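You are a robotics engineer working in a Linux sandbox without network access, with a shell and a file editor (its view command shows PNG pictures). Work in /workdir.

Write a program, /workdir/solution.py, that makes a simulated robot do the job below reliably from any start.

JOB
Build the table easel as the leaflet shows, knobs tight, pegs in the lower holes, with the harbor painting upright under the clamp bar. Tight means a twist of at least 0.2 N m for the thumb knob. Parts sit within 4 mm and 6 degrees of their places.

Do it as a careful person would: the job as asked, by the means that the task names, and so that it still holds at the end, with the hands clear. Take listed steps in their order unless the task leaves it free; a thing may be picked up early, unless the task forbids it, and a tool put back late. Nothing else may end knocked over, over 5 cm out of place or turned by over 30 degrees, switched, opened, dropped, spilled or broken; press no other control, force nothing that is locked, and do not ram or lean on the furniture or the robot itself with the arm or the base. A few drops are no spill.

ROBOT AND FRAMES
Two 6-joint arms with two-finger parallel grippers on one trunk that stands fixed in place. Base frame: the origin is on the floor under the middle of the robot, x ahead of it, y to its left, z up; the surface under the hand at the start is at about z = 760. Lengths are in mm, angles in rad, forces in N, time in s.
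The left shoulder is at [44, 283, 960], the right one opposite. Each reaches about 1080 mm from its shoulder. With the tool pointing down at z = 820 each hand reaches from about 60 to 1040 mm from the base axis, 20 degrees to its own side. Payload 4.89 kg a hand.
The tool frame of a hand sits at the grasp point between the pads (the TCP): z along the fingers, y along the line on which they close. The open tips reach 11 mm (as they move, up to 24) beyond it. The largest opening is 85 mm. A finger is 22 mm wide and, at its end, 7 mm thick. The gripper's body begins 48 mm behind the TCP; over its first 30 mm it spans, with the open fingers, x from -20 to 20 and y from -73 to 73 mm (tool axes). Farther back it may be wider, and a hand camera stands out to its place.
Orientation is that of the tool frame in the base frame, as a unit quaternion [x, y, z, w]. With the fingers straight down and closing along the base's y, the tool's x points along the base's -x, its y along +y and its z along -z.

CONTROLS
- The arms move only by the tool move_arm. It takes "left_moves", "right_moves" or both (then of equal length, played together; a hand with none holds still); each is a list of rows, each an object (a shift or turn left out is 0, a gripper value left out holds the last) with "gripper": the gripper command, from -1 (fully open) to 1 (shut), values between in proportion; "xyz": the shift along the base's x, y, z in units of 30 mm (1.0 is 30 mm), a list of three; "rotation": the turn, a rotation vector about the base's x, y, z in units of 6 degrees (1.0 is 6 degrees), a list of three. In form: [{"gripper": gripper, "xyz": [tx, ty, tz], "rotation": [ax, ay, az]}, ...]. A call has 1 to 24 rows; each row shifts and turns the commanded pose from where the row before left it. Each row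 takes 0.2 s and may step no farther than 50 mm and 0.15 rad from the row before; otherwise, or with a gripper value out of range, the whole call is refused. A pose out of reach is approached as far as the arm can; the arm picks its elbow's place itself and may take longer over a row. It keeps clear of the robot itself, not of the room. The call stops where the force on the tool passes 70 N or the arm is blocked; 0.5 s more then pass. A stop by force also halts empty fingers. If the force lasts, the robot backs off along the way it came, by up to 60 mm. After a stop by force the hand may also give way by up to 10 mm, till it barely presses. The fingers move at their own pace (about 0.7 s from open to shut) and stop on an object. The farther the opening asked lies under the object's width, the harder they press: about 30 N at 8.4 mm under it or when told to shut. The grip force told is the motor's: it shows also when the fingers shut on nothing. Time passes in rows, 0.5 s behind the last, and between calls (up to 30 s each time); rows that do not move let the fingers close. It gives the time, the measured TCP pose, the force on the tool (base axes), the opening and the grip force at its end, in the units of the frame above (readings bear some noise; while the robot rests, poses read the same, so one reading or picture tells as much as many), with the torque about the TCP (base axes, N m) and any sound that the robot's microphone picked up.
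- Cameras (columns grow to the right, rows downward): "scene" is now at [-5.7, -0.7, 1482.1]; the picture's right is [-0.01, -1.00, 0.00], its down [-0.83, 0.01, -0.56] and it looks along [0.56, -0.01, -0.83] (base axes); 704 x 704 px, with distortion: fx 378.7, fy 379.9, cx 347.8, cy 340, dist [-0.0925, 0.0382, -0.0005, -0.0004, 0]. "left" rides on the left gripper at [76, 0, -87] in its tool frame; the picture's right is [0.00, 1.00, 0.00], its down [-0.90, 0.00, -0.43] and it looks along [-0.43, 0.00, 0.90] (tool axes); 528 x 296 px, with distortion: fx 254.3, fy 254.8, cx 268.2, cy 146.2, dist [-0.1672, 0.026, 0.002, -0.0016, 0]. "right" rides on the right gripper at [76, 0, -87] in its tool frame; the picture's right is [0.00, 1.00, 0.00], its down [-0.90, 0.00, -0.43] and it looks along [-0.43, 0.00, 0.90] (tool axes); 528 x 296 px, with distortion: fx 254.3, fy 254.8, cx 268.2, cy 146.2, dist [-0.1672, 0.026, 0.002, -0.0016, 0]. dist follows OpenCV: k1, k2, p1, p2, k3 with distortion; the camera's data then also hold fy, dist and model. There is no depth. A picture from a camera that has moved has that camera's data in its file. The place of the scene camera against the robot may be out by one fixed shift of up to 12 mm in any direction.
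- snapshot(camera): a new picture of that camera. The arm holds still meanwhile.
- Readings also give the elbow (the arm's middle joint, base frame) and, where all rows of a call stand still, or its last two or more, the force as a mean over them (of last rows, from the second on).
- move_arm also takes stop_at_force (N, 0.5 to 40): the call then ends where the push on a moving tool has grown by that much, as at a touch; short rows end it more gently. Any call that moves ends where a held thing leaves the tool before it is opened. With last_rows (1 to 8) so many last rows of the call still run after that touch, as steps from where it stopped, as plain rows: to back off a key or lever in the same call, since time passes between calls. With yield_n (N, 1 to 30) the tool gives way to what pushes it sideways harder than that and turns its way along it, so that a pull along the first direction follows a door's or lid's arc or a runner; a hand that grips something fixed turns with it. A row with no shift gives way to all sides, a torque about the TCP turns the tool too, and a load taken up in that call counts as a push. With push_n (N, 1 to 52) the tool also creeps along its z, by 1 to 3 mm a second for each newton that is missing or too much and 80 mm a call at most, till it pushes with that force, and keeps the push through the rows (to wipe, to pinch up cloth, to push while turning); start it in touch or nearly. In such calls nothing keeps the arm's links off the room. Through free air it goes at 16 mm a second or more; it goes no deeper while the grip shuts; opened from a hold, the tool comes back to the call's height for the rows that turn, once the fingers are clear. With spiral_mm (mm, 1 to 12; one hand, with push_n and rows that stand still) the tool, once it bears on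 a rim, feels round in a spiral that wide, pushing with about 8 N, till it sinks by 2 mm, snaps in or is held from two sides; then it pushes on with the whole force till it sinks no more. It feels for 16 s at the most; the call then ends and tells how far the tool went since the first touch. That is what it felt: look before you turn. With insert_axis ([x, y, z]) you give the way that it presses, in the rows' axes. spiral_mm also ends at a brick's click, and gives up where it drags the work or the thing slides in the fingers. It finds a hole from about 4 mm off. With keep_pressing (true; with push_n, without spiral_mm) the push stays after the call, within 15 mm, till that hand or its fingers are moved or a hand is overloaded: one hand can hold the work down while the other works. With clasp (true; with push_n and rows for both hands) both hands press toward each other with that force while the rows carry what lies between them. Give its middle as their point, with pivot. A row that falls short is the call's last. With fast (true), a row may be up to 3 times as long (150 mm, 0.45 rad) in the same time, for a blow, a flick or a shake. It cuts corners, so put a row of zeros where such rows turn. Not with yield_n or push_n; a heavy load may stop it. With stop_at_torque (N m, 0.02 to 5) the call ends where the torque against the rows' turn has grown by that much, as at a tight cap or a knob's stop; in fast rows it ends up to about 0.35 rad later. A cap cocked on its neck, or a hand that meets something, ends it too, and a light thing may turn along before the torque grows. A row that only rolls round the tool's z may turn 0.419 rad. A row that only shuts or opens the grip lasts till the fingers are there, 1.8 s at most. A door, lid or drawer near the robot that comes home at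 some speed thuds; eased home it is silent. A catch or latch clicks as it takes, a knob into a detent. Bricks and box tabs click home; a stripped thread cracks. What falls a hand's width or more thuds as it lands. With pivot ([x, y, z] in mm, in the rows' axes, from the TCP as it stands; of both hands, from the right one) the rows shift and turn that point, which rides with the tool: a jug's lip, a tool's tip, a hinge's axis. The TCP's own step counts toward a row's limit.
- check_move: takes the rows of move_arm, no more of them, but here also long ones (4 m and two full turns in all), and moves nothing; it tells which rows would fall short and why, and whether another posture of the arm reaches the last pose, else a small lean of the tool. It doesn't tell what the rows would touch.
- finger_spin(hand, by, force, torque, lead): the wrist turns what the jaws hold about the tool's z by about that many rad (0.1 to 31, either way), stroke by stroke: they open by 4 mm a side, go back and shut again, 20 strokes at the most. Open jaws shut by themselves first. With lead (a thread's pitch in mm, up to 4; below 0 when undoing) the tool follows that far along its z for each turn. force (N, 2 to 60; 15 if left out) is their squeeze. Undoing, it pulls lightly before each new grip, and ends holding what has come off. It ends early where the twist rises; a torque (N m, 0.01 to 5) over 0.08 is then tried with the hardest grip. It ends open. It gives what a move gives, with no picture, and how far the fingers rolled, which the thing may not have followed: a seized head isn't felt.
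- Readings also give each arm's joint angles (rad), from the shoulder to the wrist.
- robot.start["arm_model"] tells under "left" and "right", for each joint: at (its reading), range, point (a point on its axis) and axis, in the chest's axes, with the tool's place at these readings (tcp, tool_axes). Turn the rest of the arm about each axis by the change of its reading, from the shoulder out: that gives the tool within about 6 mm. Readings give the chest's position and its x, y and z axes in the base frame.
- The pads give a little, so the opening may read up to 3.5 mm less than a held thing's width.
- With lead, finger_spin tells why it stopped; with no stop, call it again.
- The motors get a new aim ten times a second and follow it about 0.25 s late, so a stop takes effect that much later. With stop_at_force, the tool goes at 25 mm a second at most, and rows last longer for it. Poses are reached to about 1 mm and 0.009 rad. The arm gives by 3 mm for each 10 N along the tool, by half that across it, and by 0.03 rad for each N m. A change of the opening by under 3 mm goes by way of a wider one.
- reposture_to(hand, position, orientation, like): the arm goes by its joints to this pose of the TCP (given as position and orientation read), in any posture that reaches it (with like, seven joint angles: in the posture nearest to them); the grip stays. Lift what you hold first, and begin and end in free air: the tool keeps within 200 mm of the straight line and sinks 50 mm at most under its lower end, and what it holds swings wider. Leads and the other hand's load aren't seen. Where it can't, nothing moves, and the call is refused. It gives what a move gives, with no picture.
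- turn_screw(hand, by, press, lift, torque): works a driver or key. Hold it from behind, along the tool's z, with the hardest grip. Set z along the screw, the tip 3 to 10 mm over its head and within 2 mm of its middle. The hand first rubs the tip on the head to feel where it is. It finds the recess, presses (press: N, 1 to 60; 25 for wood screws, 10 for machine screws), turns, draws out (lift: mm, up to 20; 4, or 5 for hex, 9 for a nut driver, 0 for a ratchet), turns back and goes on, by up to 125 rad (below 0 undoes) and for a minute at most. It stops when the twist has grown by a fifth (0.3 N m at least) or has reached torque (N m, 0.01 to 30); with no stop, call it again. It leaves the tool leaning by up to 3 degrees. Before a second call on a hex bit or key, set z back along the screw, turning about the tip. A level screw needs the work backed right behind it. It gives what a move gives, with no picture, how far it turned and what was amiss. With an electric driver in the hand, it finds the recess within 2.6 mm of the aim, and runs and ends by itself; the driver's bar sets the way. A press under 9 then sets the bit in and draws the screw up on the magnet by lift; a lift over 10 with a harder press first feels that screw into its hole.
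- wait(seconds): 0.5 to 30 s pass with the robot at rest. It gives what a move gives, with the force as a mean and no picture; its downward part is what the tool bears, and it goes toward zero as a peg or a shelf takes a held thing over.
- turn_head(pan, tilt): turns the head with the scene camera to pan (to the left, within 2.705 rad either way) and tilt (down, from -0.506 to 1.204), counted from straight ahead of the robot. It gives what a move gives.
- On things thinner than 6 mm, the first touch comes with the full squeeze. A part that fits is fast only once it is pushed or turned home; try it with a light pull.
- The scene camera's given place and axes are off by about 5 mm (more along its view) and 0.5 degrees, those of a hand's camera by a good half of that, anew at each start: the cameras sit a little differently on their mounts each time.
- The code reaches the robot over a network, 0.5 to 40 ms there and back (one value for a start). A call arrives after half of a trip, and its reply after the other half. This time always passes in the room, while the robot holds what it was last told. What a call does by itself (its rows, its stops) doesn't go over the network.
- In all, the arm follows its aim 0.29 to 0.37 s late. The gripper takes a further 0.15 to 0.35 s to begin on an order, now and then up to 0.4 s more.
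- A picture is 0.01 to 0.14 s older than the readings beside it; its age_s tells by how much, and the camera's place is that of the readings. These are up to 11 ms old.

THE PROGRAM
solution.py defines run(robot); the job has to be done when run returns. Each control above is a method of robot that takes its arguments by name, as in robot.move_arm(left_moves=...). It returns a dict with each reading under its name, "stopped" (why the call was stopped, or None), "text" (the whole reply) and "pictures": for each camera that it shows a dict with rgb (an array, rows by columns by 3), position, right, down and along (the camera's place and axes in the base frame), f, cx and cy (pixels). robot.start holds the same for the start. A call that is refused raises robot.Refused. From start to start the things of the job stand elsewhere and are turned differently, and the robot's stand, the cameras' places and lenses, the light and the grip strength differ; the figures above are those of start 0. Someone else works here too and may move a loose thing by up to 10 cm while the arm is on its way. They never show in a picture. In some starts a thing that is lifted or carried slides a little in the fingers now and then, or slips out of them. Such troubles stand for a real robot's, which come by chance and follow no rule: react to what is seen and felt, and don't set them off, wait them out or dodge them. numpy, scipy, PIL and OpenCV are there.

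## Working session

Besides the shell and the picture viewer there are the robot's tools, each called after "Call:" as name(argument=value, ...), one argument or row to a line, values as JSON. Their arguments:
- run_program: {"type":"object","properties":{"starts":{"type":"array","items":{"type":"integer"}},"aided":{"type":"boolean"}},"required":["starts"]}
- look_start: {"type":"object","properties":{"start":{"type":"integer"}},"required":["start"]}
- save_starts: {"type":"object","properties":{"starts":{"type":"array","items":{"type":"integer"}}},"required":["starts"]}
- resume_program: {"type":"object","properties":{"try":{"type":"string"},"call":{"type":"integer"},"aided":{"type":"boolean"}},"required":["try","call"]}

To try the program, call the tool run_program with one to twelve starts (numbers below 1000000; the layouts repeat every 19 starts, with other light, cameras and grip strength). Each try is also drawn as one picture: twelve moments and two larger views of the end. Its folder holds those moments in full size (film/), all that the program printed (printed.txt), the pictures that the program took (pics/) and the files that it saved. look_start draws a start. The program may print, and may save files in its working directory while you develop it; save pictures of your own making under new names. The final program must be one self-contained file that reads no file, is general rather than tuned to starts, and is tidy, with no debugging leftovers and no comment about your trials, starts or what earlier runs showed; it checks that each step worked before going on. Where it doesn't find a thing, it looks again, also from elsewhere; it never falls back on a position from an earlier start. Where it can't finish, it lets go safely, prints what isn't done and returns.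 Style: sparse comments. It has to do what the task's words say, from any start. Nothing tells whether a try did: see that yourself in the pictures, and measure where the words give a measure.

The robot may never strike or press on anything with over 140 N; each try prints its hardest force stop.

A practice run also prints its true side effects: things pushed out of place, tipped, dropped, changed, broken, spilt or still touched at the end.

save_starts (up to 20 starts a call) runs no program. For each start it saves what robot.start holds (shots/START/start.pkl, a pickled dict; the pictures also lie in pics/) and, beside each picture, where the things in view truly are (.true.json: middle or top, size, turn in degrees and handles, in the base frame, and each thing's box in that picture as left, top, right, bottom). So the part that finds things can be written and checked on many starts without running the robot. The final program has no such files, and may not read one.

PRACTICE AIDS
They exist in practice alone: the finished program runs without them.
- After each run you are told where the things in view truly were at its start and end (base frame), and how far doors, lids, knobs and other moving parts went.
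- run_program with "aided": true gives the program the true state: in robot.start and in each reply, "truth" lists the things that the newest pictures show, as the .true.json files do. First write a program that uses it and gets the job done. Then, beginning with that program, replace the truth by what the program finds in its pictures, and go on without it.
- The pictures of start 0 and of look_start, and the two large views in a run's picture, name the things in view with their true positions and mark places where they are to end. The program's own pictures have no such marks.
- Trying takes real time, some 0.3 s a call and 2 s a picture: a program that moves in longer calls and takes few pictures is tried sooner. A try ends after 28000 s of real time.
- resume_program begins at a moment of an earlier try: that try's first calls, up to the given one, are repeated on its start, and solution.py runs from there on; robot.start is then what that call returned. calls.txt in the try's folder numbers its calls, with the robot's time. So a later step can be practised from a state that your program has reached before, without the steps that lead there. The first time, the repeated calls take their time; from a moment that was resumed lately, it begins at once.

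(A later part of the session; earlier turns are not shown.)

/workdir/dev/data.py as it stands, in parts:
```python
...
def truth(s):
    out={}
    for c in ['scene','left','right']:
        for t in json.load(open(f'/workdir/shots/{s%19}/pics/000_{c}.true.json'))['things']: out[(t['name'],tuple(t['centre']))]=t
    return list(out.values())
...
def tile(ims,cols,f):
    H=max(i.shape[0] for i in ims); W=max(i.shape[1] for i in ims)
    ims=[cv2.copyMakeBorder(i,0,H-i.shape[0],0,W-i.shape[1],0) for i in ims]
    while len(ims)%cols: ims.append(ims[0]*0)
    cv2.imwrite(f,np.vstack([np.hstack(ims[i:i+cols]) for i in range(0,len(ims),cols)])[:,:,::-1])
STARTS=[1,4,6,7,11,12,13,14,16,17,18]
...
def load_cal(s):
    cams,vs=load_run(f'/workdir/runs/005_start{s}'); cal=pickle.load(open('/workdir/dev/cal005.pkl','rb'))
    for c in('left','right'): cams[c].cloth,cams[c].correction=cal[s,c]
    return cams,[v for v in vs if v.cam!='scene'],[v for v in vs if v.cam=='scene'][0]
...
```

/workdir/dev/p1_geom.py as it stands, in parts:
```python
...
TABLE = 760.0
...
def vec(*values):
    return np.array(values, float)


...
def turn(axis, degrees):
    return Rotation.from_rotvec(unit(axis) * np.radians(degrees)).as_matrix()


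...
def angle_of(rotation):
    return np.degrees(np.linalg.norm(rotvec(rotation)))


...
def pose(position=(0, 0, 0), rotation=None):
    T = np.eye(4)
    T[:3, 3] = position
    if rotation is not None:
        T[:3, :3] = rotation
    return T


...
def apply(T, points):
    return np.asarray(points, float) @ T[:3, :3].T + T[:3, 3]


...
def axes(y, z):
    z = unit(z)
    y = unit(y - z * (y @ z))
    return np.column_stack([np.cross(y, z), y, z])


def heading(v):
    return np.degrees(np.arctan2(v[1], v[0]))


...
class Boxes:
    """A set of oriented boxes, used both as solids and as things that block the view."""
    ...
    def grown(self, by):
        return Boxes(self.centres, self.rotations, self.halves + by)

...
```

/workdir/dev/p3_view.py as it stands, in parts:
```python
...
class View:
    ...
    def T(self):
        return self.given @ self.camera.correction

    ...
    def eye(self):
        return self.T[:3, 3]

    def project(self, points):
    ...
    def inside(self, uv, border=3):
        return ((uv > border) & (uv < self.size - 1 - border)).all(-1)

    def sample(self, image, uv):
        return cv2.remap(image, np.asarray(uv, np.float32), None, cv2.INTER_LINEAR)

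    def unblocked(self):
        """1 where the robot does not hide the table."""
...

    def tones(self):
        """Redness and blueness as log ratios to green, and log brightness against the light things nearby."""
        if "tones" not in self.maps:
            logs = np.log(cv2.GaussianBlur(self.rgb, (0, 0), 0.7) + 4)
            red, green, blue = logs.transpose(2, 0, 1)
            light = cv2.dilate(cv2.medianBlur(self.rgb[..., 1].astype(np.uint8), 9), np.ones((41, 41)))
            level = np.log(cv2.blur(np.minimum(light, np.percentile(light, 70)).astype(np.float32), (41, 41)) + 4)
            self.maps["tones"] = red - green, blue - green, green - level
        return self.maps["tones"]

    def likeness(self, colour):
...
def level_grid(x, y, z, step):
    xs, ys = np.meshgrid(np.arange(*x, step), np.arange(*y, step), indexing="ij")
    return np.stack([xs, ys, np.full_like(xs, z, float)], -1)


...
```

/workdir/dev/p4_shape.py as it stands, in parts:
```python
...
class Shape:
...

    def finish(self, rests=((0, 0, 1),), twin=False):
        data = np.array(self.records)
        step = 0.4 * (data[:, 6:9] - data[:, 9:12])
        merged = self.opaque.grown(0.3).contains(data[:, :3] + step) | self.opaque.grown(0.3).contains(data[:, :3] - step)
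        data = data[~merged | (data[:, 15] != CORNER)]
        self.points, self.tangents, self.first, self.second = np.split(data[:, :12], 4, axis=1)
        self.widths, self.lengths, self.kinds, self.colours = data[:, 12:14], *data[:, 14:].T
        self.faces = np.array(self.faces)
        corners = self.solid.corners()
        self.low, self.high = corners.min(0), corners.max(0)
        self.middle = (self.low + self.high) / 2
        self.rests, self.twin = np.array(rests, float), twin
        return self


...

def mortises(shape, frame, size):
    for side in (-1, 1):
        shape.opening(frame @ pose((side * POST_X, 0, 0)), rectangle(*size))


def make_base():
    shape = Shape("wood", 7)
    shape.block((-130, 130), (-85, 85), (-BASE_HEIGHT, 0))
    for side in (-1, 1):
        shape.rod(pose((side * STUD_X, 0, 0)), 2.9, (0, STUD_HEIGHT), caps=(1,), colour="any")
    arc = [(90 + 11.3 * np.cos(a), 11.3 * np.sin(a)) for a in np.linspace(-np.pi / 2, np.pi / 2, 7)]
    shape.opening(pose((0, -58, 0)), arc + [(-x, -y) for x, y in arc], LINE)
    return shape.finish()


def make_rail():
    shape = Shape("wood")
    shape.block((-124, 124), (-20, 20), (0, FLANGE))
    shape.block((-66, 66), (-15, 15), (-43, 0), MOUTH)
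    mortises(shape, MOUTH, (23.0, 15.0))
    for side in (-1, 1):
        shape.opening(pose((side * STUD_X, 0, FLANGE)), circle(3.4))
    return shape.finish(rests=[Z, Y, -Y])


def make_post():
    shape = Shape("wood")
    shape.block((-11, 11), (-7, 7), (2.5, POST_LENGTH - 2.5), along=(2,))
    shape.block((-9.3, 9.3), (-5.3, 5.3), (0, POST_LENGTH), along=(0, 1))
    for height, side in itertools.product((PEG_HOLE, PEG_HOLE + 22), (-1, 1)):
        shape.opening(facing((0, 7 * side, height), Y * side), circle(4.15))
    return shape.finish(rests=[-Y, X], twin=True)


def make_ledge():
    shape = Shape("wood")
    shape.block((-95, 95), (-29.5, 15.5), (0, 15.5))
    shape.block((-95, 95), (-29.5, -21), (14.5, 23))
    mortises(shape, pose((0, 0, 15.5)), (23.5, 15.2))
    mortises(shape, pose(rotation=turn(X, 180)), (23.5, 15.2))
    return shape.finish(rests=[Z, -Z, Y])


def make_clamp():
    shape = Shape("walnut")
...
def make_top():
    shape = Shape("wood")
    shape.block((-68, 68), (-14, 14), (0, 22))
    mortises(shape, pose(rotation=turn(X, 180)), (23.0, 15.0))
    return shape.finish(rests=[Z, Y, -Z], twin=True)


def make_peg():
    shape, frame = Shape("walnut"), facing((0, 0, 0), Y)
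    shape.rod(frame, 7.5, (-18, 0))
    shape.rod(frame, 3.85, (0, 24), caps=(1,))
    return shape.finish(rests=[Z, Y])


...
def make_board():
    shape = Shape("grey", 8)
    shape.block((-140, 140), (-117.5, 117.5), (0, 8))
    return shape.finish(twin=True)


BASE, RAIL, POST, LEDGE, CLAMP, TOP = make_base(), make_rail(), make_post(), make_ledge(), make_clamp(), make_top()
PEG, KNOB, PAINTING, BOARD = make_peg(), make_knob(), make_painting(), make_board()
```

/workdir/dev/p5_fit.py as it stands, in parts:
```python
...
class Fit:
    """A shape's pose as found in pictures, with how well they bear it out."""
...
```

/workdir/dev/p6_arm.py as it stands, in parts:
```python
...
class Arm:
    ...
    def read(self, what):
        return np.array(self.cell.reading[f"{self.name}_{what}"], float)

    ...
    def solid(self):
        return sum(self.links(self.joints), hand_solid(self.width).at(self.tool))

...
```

View /workdir/pics/m.png

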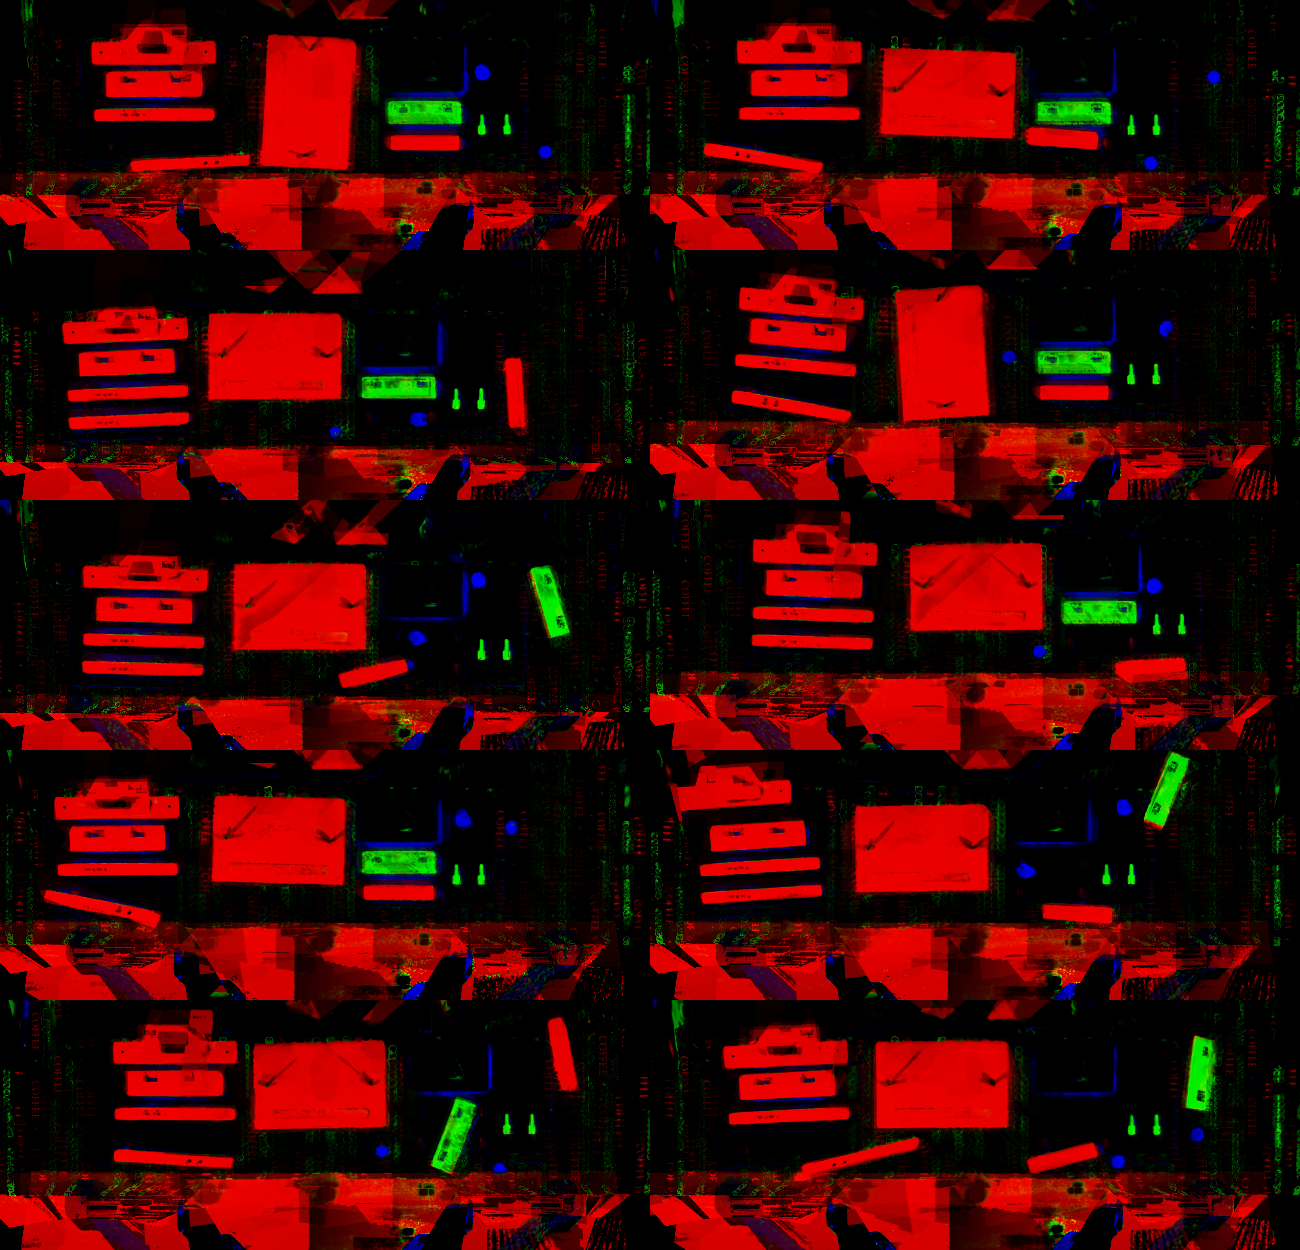

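```bash
cd /workdir/dev; python - <<'E'
s=open('p4_shape.py').read()
s=s.replace('''    def finish(self, rests=((0, 0, 1),), twin=False):
''','''    def finish(self, attitudes):
        """attitudes are the ways it may lie, the usual one first, with its length along x."""
''')
s=s.replace("        self.rests, self.twin = np.array(rests, float), twin\n","        self.attitudes = attitudes\n")
s=s.replace('''def mortises(''','''def rolled(rolls, headings=(0, 180), first=np.eye(3)):
    return [turn(Z, yaw) @ turn(X, roll) @ first for roll in rolls for yaw in headings]


def mortises(''')
s=s.replace('''LINE)
    return shape.finish()


def make_rail''','''LINE)
    return shape.finish(rolled([0]))


def make_rail''')
s=s.replace("shape.finish(rests=[Z, Y, -Y])","shape.finish(rolled([0, 20, -20, 90, -90]))")
s=s.replace("shape.finish(rests=[-Y, X], twin=True)","shape.finish(rolled(range(0, 180, 30), first=axes(-Z, X).T.T @ np.eye(3)))")
s=s.replace("shape.finish(rests=[Z, -Z, Y])\n\n\ndef make_clamp","shape.finish(rolled(range(0, 360, 30)))\n\n\ndef make_clamp")
s=s.replace("shape.finish(rests=[Z, -Z, Y])\n\n\ndef make_top","shape.finish(rolled(range(0, 360, 30)))\n\n\ndef make_top")
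s=s.replace("shape.finish(rests=[Z, Y, -Z], twin=True)","shape.finish(rolled(range(0, 360, 30), headings=[0]))")
s=s.replace("shape.finish(rests=[Z, Y])","shape.finish(rolled([0], first=turn(Z, 90)) + rolled([90], headings=[0]))")
s=s.replace("shape.finish(rests=[Z, -Z, Y])","shape.finish(rolled([0, 180], headings=[0]) + rolled([70, 100], range(0, 360, 45)) + rolled([25, 155], range(0, 360, 90)))")
s=s.replace('''LINE)
    return shape.finish()''','''LINE)
    return shape.finish(rolled([0], headings=[0]))''')
s=s.replace("shape.finish(twin=True)","shape.finish(rolled([0], headings=[0]))")
s=s.replace("axes(-Z, X).T.T @ np.eye(3)","axes(-Z, X)")
open('p4_shape.py','w').write(s)

s=open('p3_view.py').read()
s=s.replace('''    def tones(self)''','''    def uncovered(self, things):
        """1 where neither the robot nor the given things are seen."""
        mask = self.unblocked().copy()
        lattice = np.array(list(itertools.product(np.linspace(-1, 1, 4), repeat=3)))
        for centre, rotation, halves in zip(things.centres, things.rotations, things.halves):
            uv = self.project(centre + (lattice * halves) @ rotation.T)
            uv = uv[self.inside(uv, -150)]
            if len(uv) > 2:
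                cv2.fillConvexPoly(mask, cv2.convexHull(uv.round().astype(np.int32)), 0)
        return mask

    def tones(self)''')
open('p3_view.py','w').write(s)

s=open('p5_fit.py').read()
s+='''

def colour_map(views, colour, grid, known):
    """How far the views agree that the points of the grid have this colour, leaving out what is known."""
    total = weights = 0
    for view in views:
        uv = view.project(grid)
        weight = view.sample(view.uncovered(known), uv) * 250 ** 2 / ((grid - view.eye) ** 2).sum(-1)
        total, weights = total + weight * view.sample(view.likeness(colour), uv), weights + weight
    return (total / (weights + 0.05)).astype(np.float32) ** 2


def blobs(evidence, grid, length, width, count):
    """The best places and headings for a rectangle of this size that is filled inside and empty around."""
    step = grid[1, 0, 0] - grid[0, 0, 0]
    half = int(length / 2 / step) + 8
    i, j = np.mgrid[-half:half + 1, -half:half + 1] * step
    best, yaws = np.full(evidence.shape, -1.0), np.zeros(evidence.shape)
    for yaw in np.arange(0, 180, 4 if length > 60 else 20):
        c, s = np.cos(np.radians(yaw)), np.sin(np.radians(yaw))
        u, v = np.abs(c * i + s * j) - length / 2, np.abs(c * j - s * i) - width / 2
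        zones = (u < -1) & (v < -1), (u < 0) & (v > 2) & (v < 9), (v < 0) & (u > 1) & (u < 10)
        kernel = sum(share * zone / zone.sum() for share, zone in zip((1, -0.5, -0.5), zones))
        score = cv2.filter2D(evidence, -1, kernel.astype(np.float32), borderType=cv2.BORDER_CONSTANT)
        yaws[score > best] = yaw
        best = np.maximum(best, score)
    found = []
    for _ in range(count):
        at = np.unravel_index(best.argmax(), best.shape)
        if best[at] < max([0.25] + [0.6 * score for score, _, _ in found]):
            break
        found.append((best[at], grid[at], yaws[at]))
        best[np.linalg.norm(grid - grid[at], axis=-1) < max(20, width)] = -1
    return found


def nearest_views(views, point, count):
    seeing = [v for v in views if v.inside(v.project(point), -40)]
    return sorted(seeing, key=lambda v: np.linalg.norm(v.eye - point) + 200 * (not v.inside(v.project(point))))[:count]


def lying(shape, middle, rotation):
    return pose(middle - rotation @ shape.middle, rotation)


def identify(shape, middles, yaw, views, known):
    """The best fit among all the ways in which the shape may lie at about this place."""
    views = nearest_views(views, middles[0], 6)
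    loose = (10, 10, 10, 12, 12, 12)

    def attempt(middle, yaw, attitude, reaches):
        return Fit(shape, lying(shape, middle, turn(Z, yaw) @ attitude), views, known, loose, reaches)

    rough = max((attempt(middle, yaw, shape.attitudes[0], (10, 5, 3)) for middle in middles), key=lambda f: f.merit)
    middle, yaw = apply(rough.T, shape.middle), heading(rough.T[:3, :3] @ shape.attitudes[0].T @ X)
    fits = sorted((attempt(middle, yaw, attitude, (6, 3)) for attitude in shape.attitudes), key=lambda f: -f.merit)
    fits = sorted((Fit(shape, f.T, views, known, loose, (4, 2.5)) for f in fits[:4]), key=lambda f: -f.merit)
    fits[0].rivals = fits[1:]
    return fits[0]


def search(shape, views, known, x=(420, 960), y=(-720, 720)):
    """The shape's best fit on the table, apart from the things that are known; None if there is none."""
    length, width, height = np.abs(shape.attitudes[0]) @ (shape.high - shape.low)
    grid = level_grid(x, y, TABLE + 8 + min(height, 24) / 2, 2.0)
    best = None
    for score, place, yaw in blobs(colour_map(views, shape.colour, grid, known.grown(1.5)), grid, length, width, 3):
        fit = identify(shape, [vec(*place[:2], TABLE + lift + height / 2) for lift in (2, 14)], yaw, views, known)
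        fit.score = score
        if fit.support > 0.3 and (best is None or fit.support + score > best.support + best.score):
            best = fit
    return best
'''
open('p5_fit.py','w').write(s)
E
cd /workdir; cat > dev/t_find.py <<'E'
import sys; sys.path.insert(0,'/workdir/dev')
from data import *
L=[('easel base',BASE),('socket rail',RAIL),('easel ledge',LEDGE),('easel post',POST),('easel post',POST),('top rail',TOP),('clamp bar',CLAMP),('stop peg',PEG),('stop peg',PEG),('thumb knob',KNOB),('thumb knob',KNOB)]
for s in list(map(int,sys.argv[1:])) or STARTS:
    cams,vs,sc=load_cal(s); tr=truth(s); known=Boxes(); res=[]
    for n,sh in L:
        t=time.time(); f=search(sh,vs,known)
        if f is None: print(s,n,'NONE'); continue
        known+=sh.solid.at(f.T); m=apply(f.T,sh.middle); res.append((n,f.T))
        c=min([x for x in tr if x['name']==n],key=lambda x:np.linalg.norm(np.array(x['centre'])-m))
        up=f.T[2,:3]@(sh.attitudes[0].T@Z); a=f.T[:3,:3]@sh.attitudes[0].T@X
        riv=[round(r.merit) for r in f.rivals if angle_of(r.T[:3,:3].T@f.T[:3,:3])>25][:1]
        print(s,n[-6:].ljust(6),(m-c['centre']).round(1),'yaw %.0f/%.0f tilt %.0f/%d'%(heading(a),c['yaw'],np.degrees(np.arccos(up)),c['tilt']),'sc %.2f sup %.2f mer %d'%(f.score,f.support,f.merit),riv,'%.1fs'%(time.time()-t))
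    pickle.dump(res,open(f'/workdir/dev/found{s}.pkl','wb'))
E
export OMP_NUM_THREADS=1 OPENBLAS_NUM_THREADS=1; python dev/t_find.py 1 > /tmp/a & python dev/t_find.py 16 >/tmp/b; wait; cat /tmp/a /tmp/b
```

```text
1 l base [-0.3  0.5  0.3] yaw 177/177 tilt 1/0 sc 0.70 sup 0.65 mer 1561 [262] 5.4s
1 t rail [-0.5  0.6 -1.3] yaw -90/-90 tilt 2/0 sc 0.61 sup 0.75 mer 1241 [881] 6.6s
1  ledge [0.1 0.4 0.6] yaw -90/-90 tilt 0/0 sc 0.68 sup 0.77 mer 1530 [1047] 7.4s
1 l post [ 0.7  0.2 -0.6] yaw -90/-90 tilt 7/0 sc 0.83 sup 0.84 mer 1415 [1044] 6.2s
1 l post [-0.6  0.5 -1. ] yaw 93/93 tilt 21/23 sc 0.83 sup 0.78 mer 1145 [1146] 5.6s
1 p rail [-0.3 -0.5 -0.5] yaw 90/-90 tilt 0/0 sc 0.74 sup 0.86 mer 784 [666] 4.0s
1 mp bar [ 0.9 -0.5 -1.1] yaw -90/-90 tilt 4/0 sc 0.65 sup 0.76 mer 1157 [973] 3.8s
1 op peg [-0.3 -0.6 -0.1] yaw -180/-90 tilt 1/90 sc 0.73 sup 0.75 mer 273 [63] 1.8s
1 op peg [-0.4 -0.7 -0. ] yaw -179/-90 tilt 3/90 sc 0.74 sup 0.73 mer 226 [59] 1.3s
1 b knob [-0.1 -0.8 -1.2] yaw 3/6 tilt 4/0 sc 0.89 sup 0.76 mer 154 [151] 3.8s
1 b knob [-0.3  0.4 -1.5] yaw 3/-152 tilt 11/0 sc 0.79 sup 0.59 mer 154 [154] 3.3s
16 l base [ 0.1  0.1 -0.4] yaw -89/-89 tilt 0/0 sc 0.71 sup 0.60 mer 1164 [392] 4.9s
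16 t rail [-0.1 -1.  -2.1] yaw -90/-90 tilt 2/0 sc 0.62 sup 0.71 mer 895 [658] 6.1s
16  ledge [-0.2 -0.9 -0.5] yaw -90/-90 tilt 0/0 sc 0.72 sup 0.73 mer 1246 [547] 6.5s
16 l post [ 0.4 -0.8 -2. ] yaw -90/-90 tilt 5/0 sc 0.82 sup 0.83 mer 1291 [937] 6.1s
16 l post [-0.2 -0.5 -1.7] yaw 87/87 tilt 16/18 sc 0.87 sup 0.77 mer 1139 [1138] 5.8s
16 p rail [ 0.4 -0.6 -0. ] yaw 12/12 tilt 1/1 sc 0.57 sup 0.77 mer 480 [316] 3.7s
16 mp bar [-0.2 -0.1 -0.3] yaw -21/-21 tilt 10/10 sc 0.62 sup 0.75 mer 1028 [737] 4.1s
16 op peg [ 0.3 -0.8 -0.2] yaw -179/-90 tilt 1/90 sc 0.72 sup 0.78 mer 237 [68] 1.8s
16 op peg [ 0.2 -0.7 -0.1] yaw -180/-90 tilt 0/90 sc 0.69 sup 0.76 mer 237 [64] 1.4s
16 b knob [ 0.9 -1.9  5.9] yaw 177/27 tilt 166/0 sc 0.72 sup 0.56 mer 107 [101] 3.8s
16 b knob [ 0.  -0.4  0.2] yaw -86/-87 tilt 85/90 sc 0.64 sup 0.56 mer 117 [82] 3.5s
```

```bash
cd /workdir; export OMP_NUM_THREADS=1 OPENBLAS_NUM_THREADS=1; python dev/t_find.py 4 6 7 11 12 > /tmp/a & python dev/t_find.py 13 14 17 18 >/tmp/b; wait; cat /tmp/a /tmp/b | grep -v peg | cut -c1-100
```

```text
4 l base [-0.3  1.3 -0.4] yaw -92/-92 tilt 0/0 sc 0.73 sup 0.61 mer 1361 [460] 5.7s
4 t rail [ 0.5  0.9 -1.9] yaw -90/-90 tilt 2/0 sc 0.61 sup 0.73 mer 1232 [841] 6.7s
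4  ledge [0.1 0.8 0.1] yaw -90/-90 tilt 1/0 sc 0.70 sup 0.75 mer 1496 [1050] 7.6s
4 l post [ 0.9  0.9 -1.2] yaw -90/-90 tilt 7/0 sc 0.83 sup 0.83 mer 1406 [1022] 6.0s
4 l post [-0.2  1.3 -0.8] yaw -99/-99 tilt 11/12 sc 0.81 sup 0.68 mer 1054 [663] 6.3s
4 p rail [-0.7  0.7 -0.2] yaw 85/85 tilt 19/20 sc 0.61 sup 0.89 mer 734 [620] 4.5s
4 mp bar [ 0.2  0.7 -1.5] yaw -90/-90 tilt 3/0 sc 0.60 sup 0.75 mer 1067 [977] 4.3s
4 b knob [-1.6  0.3 -1. ] yaw 2/144 tilt 2/0 sc 0.81 sup 0.64 mer 138 [129] 5.1s
4 b knob [-1.4  0.6 -0.4] yaw -6/141 tilt 5/0 sc 0.78 sup 0.65 mer 163 [160] 3.3s
6 l base [0.6 0.4 0.5] yaw -90/-90 tilt 0/0 sc 0.70 sup 0.64 mer 1562 [575] 4.6s
6 t rail [ 0.3  0.4 -1.3] yaw -88/-88 tilt 1/0 sc 0.72 sup 0.73 mer 1635 [1048] 6.4s
6  ledge [ 1.8 -0.1 -0.4] yaw -88/-88 tilt 2/0 sc 0.83 sup 0.70 mer 1773 [1490] 7.8s
6 l post [ 0.8  0.4 -0.8] yaw -88/-88 tilt 2/0 sc 0.84 sup 0.86 mer 1451 [1451] 5.9s
6 l post [ 0.8  0.2 -0.7] yaw -88/-88 tilt 4/0 sc 0.86 sup 0.78 mer 1276 [1276] 6.0s
6 p rail [0.8 0.9 0.1] yaw 4/-176 tilt 0/0 sc 0.76 sup 0.79 mer 728 [430] 4.3s
6 mp bar [ 1.4  0.8 -0.5] yaw -90/-90 tilt 0/0 sc 0.63 sup 0.78 mer 1109 [955] 3.5s
6 b knob [ 0.6  0.5 -0.3] yaw 8/-175 tilt 7/0 sc 0.72 sup 0.65 mer 119 [119] 4.4s
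6 b knob [-138.7   -8.5   14.4] yaw -4/-175 tilt 151/0 sc 0.68 sup 0.53 mer 23 [21] 3.2s
7 l base [ 0.7  0.2 -0.3] yaw -176/-176 tilt 0/0 sc 0.75 sup 0.66 mer 1647 [338] 4.4s
7 t rail [ 1.3 -0.3 -2.6] yaw -95/-95 tilt 1/0 sc 0.64 sup 0.75 mer 1251 [879] 6.4s
7  ledge [ 1.2 -0.2 -1. ] yaw -95/-95 tilt 1/0 sc 0.73 sup 0.76 mer 1576 [1136] 7.3s
7 l post [ 1.6  0.4 -1.7] yaw -95/-95 tilt 4/0 sc 0.84 sup 0.81 mer 1360 [964] 6.7s
7 l post [ 0.9 -0.  -1.6] yaw -100/-100 tilt 32/32 sc 0.87 sup 0.76 mer 1188 [987] 6.2s
7 p rail [ 0.4  1.  -0.9] yaw 90/-90 tilt 1/0 sc 0.75 sup 0.90 mer 813 [692] 4.5s
7 mp bar [ 1.5  0.8 -1.4] yaw -90/-90 tilt 3/0 sc 0.65 sup 0.79 mer 1267 [1132] 4.1s
7 b knob [ 0.1  1.1 -0.4] yaw -6/83 tilt 3/0 sc 0.78 sup 0.75 mer 204 [204] 5.1s
7 b knob [0.6 2.  7.2] yaw -6/-53 tilt 167/0 sc 0.62 sup 0.52 mer 97 [92] 4.1s
11 l base [-0.2  0.3  0.3] yaw -90/-90 tilt 0/0 sc 0.67 sup 0.67 mer 1762 [624] 4.4s
11 t rail [ 0.3  0.2 -1.1] yaw -92/-92 tilt 1/0 sc 0.68 sup 0.75 mer 1670 [993] 6.4s
11  ledge [ 0.4  0.3 -0.4] yaw -92/-92 tilt 1/0 sc 0.79 sup 0.74 mer 1969 [1482] 8.0s
11 l post [-0.4  0.3 -0.9] yaw -92/-92 tilt 1/0 sc 0.85 sup 0.88 mer 1595 [1595] 6.7s
11 l post [-0.9  0.9 -0.5] yaw -92/-92 tilt 174/0 sc 0.86 sup 0.79 mer 1273 [1272] 5.9s
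11 p rail [-0.9  0.9 -0.6] yaw 104/104 tilt 10/9 sc 0.86 sup 0.78 mer 496 [329] 4.2s
11 mp bar [-0.8 -0.  -0.7] yaw -163/-164 tilt 10/10 sc 0.72 sup 0.74 mer 1252 [928] 3.8s
11 b knob [-1.2  0.1 -0.3] yaw 6/47 tilt 6/0 sc 0.86 sup 0.75 mer 184 [184] 3.9s
11 b knob [-0.7  0.   0.2] yaw 44/-81 tilt 4/0 sc 0.72 sup 0.73 mer 180 [179] 4.6s
12 l base [-0.  -0.3  0.6] yaw -90/-90 tilt 0/0 sc 0.69 sup 0.60 mer 1217 [395] 4.6s
12 t rail [-0.4 -0.  -1.2] yaw -92/-92 tilt 1/0 sc 0.64 sup 0.71 mer 842 [615] 6.2s
12  ledge [-0.5  0.3  0.5] yaw -92/-92 tilt 0/0 sc 0.75 sup 0.75 mer 1204 [646] 7.1s
12 l post [-0.3  0.5 -0.7] yaw -92/-92 tilt 180/0 sc 0.86 sup 0.86 mer 1408 [1405] 5.8s
12 l post [ 0.3  0.5 -0.9] yaw -92/-92 tilt 7/0 sc 0.87 sup 0.81 mer 1255 [918] 6.1s
12 p rail [-0.  -0.3  0. ] yaw 93/-87 tilt 89/90 sc 0.62 sup 0.67 mer 541 [444] 4.0s
12 mp bar [ 0.7 -0.5 -0.4] yaw -90/-90 tilt 0/0 sc 0.65 sup 0.79 mer 1320 [951] 3.6s
12 b knob [-0.6 -0.5  0.3] yaw 94/-88 tilt 7/0 sc 0.87 sup 0.75 mer 214 [211] 4.6s
12 b knob [-1.2 -0.2  7. ] yaw 94/-163 tilt 166/0 sc 0.74 sup 0.58 mer 111 [110] 3.1s
13 l base [ 0.2  0.4 -0. ] yaw -92/-92 tilt 0/0 sc 0.74 sup 0.61 mer 1425 [499] 5.0s
13 t rail [ 0.5  1.  -1.7] yaw -90/-90 tilt 2/0 sc 0.64 sup 0.74 mer 1451 [1110] 6.4s
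13  ledge [1.1 0.4 0.1] yaw -90/-90 tilt 1/0 sc 0.77 sup 0.76 mer 1802 [1382] 8.1s
13 l post [ 1.5  1.  -1.2] yaw -90/-90 tilt 5/0 sc 0.84 sup 0.86 mer 1535 [1124] 6.4s
13 l post [ 0.9  0.5 -1.4] yaw 78/79 tilt 166/15 sc 0.76 sup 0.77 mer 1314 [1313] 6.3s
13 p rail [-0.   0.5 -0.5] yaw 90/-90 tilt 0/0 sc 0.72 sup 0.86 mer 773 [654] 5.1s
13 mp bar [ 1.2  0.6 -1.4] yaw -90/-90 tilt 4/0 sc 0.59 sup 0.76 mer 1110 [971] 4.1s
13 b knob [-0.4  0.1 -0.2] yaw 1/-175 tilt 178/180 sc 0.71 sup 0.69 mer 194 [165] 5.0s
13 b knob [-0.7  0.5  0.1] yaw 90/-136 tilt 7/0 sc 0.70 sup 0.68 mer 77 [72] 4.7s
14 l base [0.1 0.8 0.2] yaw -89/-89 tilt 0/0 sc 0.69 sup 0.64 mer 1613 [545] 5.0s
14 t rail [ 1.5  1.  -1.3] yaw 94/94 tilt 0/0 sc 0.68 sup 0.82 mer 1178 [825] 6.3s
14  ledge [1.2 0.3 0.4] yaw -86/-86 tilt 1/0 sc 0.79 sup 0.75 mer 1587 [1181] 5.4s
14 l post [ 0.9  0.7 -0.8] yaw -86/-86 tilt 7/0 sc 0.86 sup 0.84 mer 1417 [1033] 6.1s
14 l post [ 0.   0.  -0.6] yaw -86/-86 tilt 178/0 sc 0.80 sup 0.85 mer 1442 [1442] 6.4s
14 p rail [-0.1  0.7 -0.4] yaw 86/-94 tilt 19/20 sc 0.76 sup 0.82 mer 630 [557] 3.9s
14 mp bar [-0.5  1.2 -0.4] yaw -22/-22 tilt 0/0 sc 0.74 sup 0.68 mer 732 [652] 3.7s
14 b knob [-0.1  0.5 -0.4] yaw 87/-172 tilt 4/0 sc 0.81 sup 0.77 mer 136 [137] 4.4s
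14 b knob [-0.1  0.6 -0.1] yaw 48/154 tilt 5/0 sc 0.70 sup 0.67 mer 140 [141] 3.3s
17 l base [ 0.8 -0.2 -0.5] yaw -90/-90 tilt 0/0 sc 0.68 sup 0.58 mer 1183 [470] 4.9s
17 t rail [-0.   0.4 -1.7] yaw -87/-87 tilt 1/0 sc 0.64 sup 0.73 mer 1347 [973] 6.5s
17  ledge [0.7 0.2 0. ] yaw -87/-87 tilt 0/0 sc 0.74 sup 0.75 mer 1672 [1204] 7.3s
17 l post [ 1.3  0.4 -1.1] yaw -87/-87 tilt 6/0 sc 0.88 sup 0.83 mer 1442 [1042] 6.8s
17 l post [-0.2  1.1 -0.8] yaw -76/-76 tilt 33/33 sc 0.72 sup 0.76 mer 1077 [786] 6.6s
17 p rail [-0.2 -0.5 -1.4] yaw 104/104 tilt 12/13 sc 0.80 sup 0.68 mer 454 [312] 4.5s
17 mp bar [-1.2  0.3 -1. ] yaw 173/173 tilt 10/10 sc 0.71 sup 0.68 mer 958 [614] 3.8s
17 b knob [-2.2 -0.8  1.3] yaw 95/-129 tilt 38/0 sc 0.79 sup 0.57 mer 137 [129] 4.1s
17 b knob [-0.8  0.4 -0.6] yaw 3/159 tilt 8/0 sc 0.64 sup 0.57 mer 139 [132] 4.1s
18 l base [-0.5 -0.9  0.1] yaw 98/98 tilt 0/0 sc 0.76 sup 0.65 mer 1607 [252] 4.6s
18 t rail [ 0.1  0.1 -0.2] yaw -90/-90 tilt 1/0 sc 0.70 sup 0.66 mer 958 [532] 6.3s
18  ledge [0.9 0.1 0.1] yaw -90/-90 tilt 2/0 sc 0.75 sup 0.66 mer 1263 [977] 7.6s
18 l post [-0.3  0.  -0. ] yaw -90/-90 tilt 0/0 sc 0.80 sup 0.86 mer 1293 [1292] 6.4s
18 l post [-0.8  0.4 -0.4] yaw -74/-74 tilt 174/8 sc 0.72 sup 0.75 mer 899 [899] 6.3s
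18 p rail [-1.  -0.8  0.1] yaw 88/-92 tilt 6/5 sc 0.82 sup 0.79 mer 681 [459] 4.4s
18 mp bar [-0.2 -1.1 -1.1] yaw -90/-90 tilt 0/0 sc 0.70 sup 0.86 mer 1610 [1464] 3.7s
18 b knob [-1.7 -1.   0.2] yaw 88/152 tilt 8/0 sc 0.88 sup 0.69 mer 187 [186] 4.8s
18 b knob [-0.5 -1.1 -0.3] yaw -90/167 tilt 8/0 sc 0.64 sup 0.64 mer 196 [193] 3.4s
```

```bash
cd /workdir; cat > dev/t_knob.py <<'E'
import sys; sys.path.insert(0,'/workdir/dev')
from data import *
ims=[]
for s in (6,13,16,7):
    cams,vs,sc=load_cal(s)
    for t in truth(s):
        if t['name']=='thumb knob':
            p=np.array(t['centre']); print(s,t['centre'],t['tilt'],t['foot_top_z'])
            w=[v for v in nearest_views(vs,p,6) if v.inside(v.project(p),0)]
            for k in range(6):
                if k>=len(w): ims.append(np.zeros((160,160,3),np.uint8)); continue
                im=cv2.getRectSubPix(w[k].rgb,(40,40),tuple(map(float,w[k].project(p))))
                ims.append(cv2.resize(np.clip(255*(im/255)**.55,0,255).astype(np.uint8),None,fx=4,fy=4,interpolation=cv2.INTER_CUBIC)[::-1,::-1])
tile(ims,6,'pics/m.png')
E
python dev/t_knob.py
```

```text
6 [579.0, -187.0, 778.0] 0 [768.0, 789.0]
6 [552.0, -23.0, 770.0] 180 [760.0, 781.0]
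13 [769.0, -376.0, 770.0] 180 [760.0, 781.0]
13 [779.0, -276.0, 778.0] 0 [768.0, 789.0]
16 [583.0, -350.0, 773.0] 90 [757.0, 789.0]
16 [616.0, -114.0, 770.0] 0 [760.0, 781.0]
7 [705.0, -70.0, 770.0] 0 [760.0, 781.0]
7 [760.0, -384.0, 778.0] 0 [768.0, 789.0]
```

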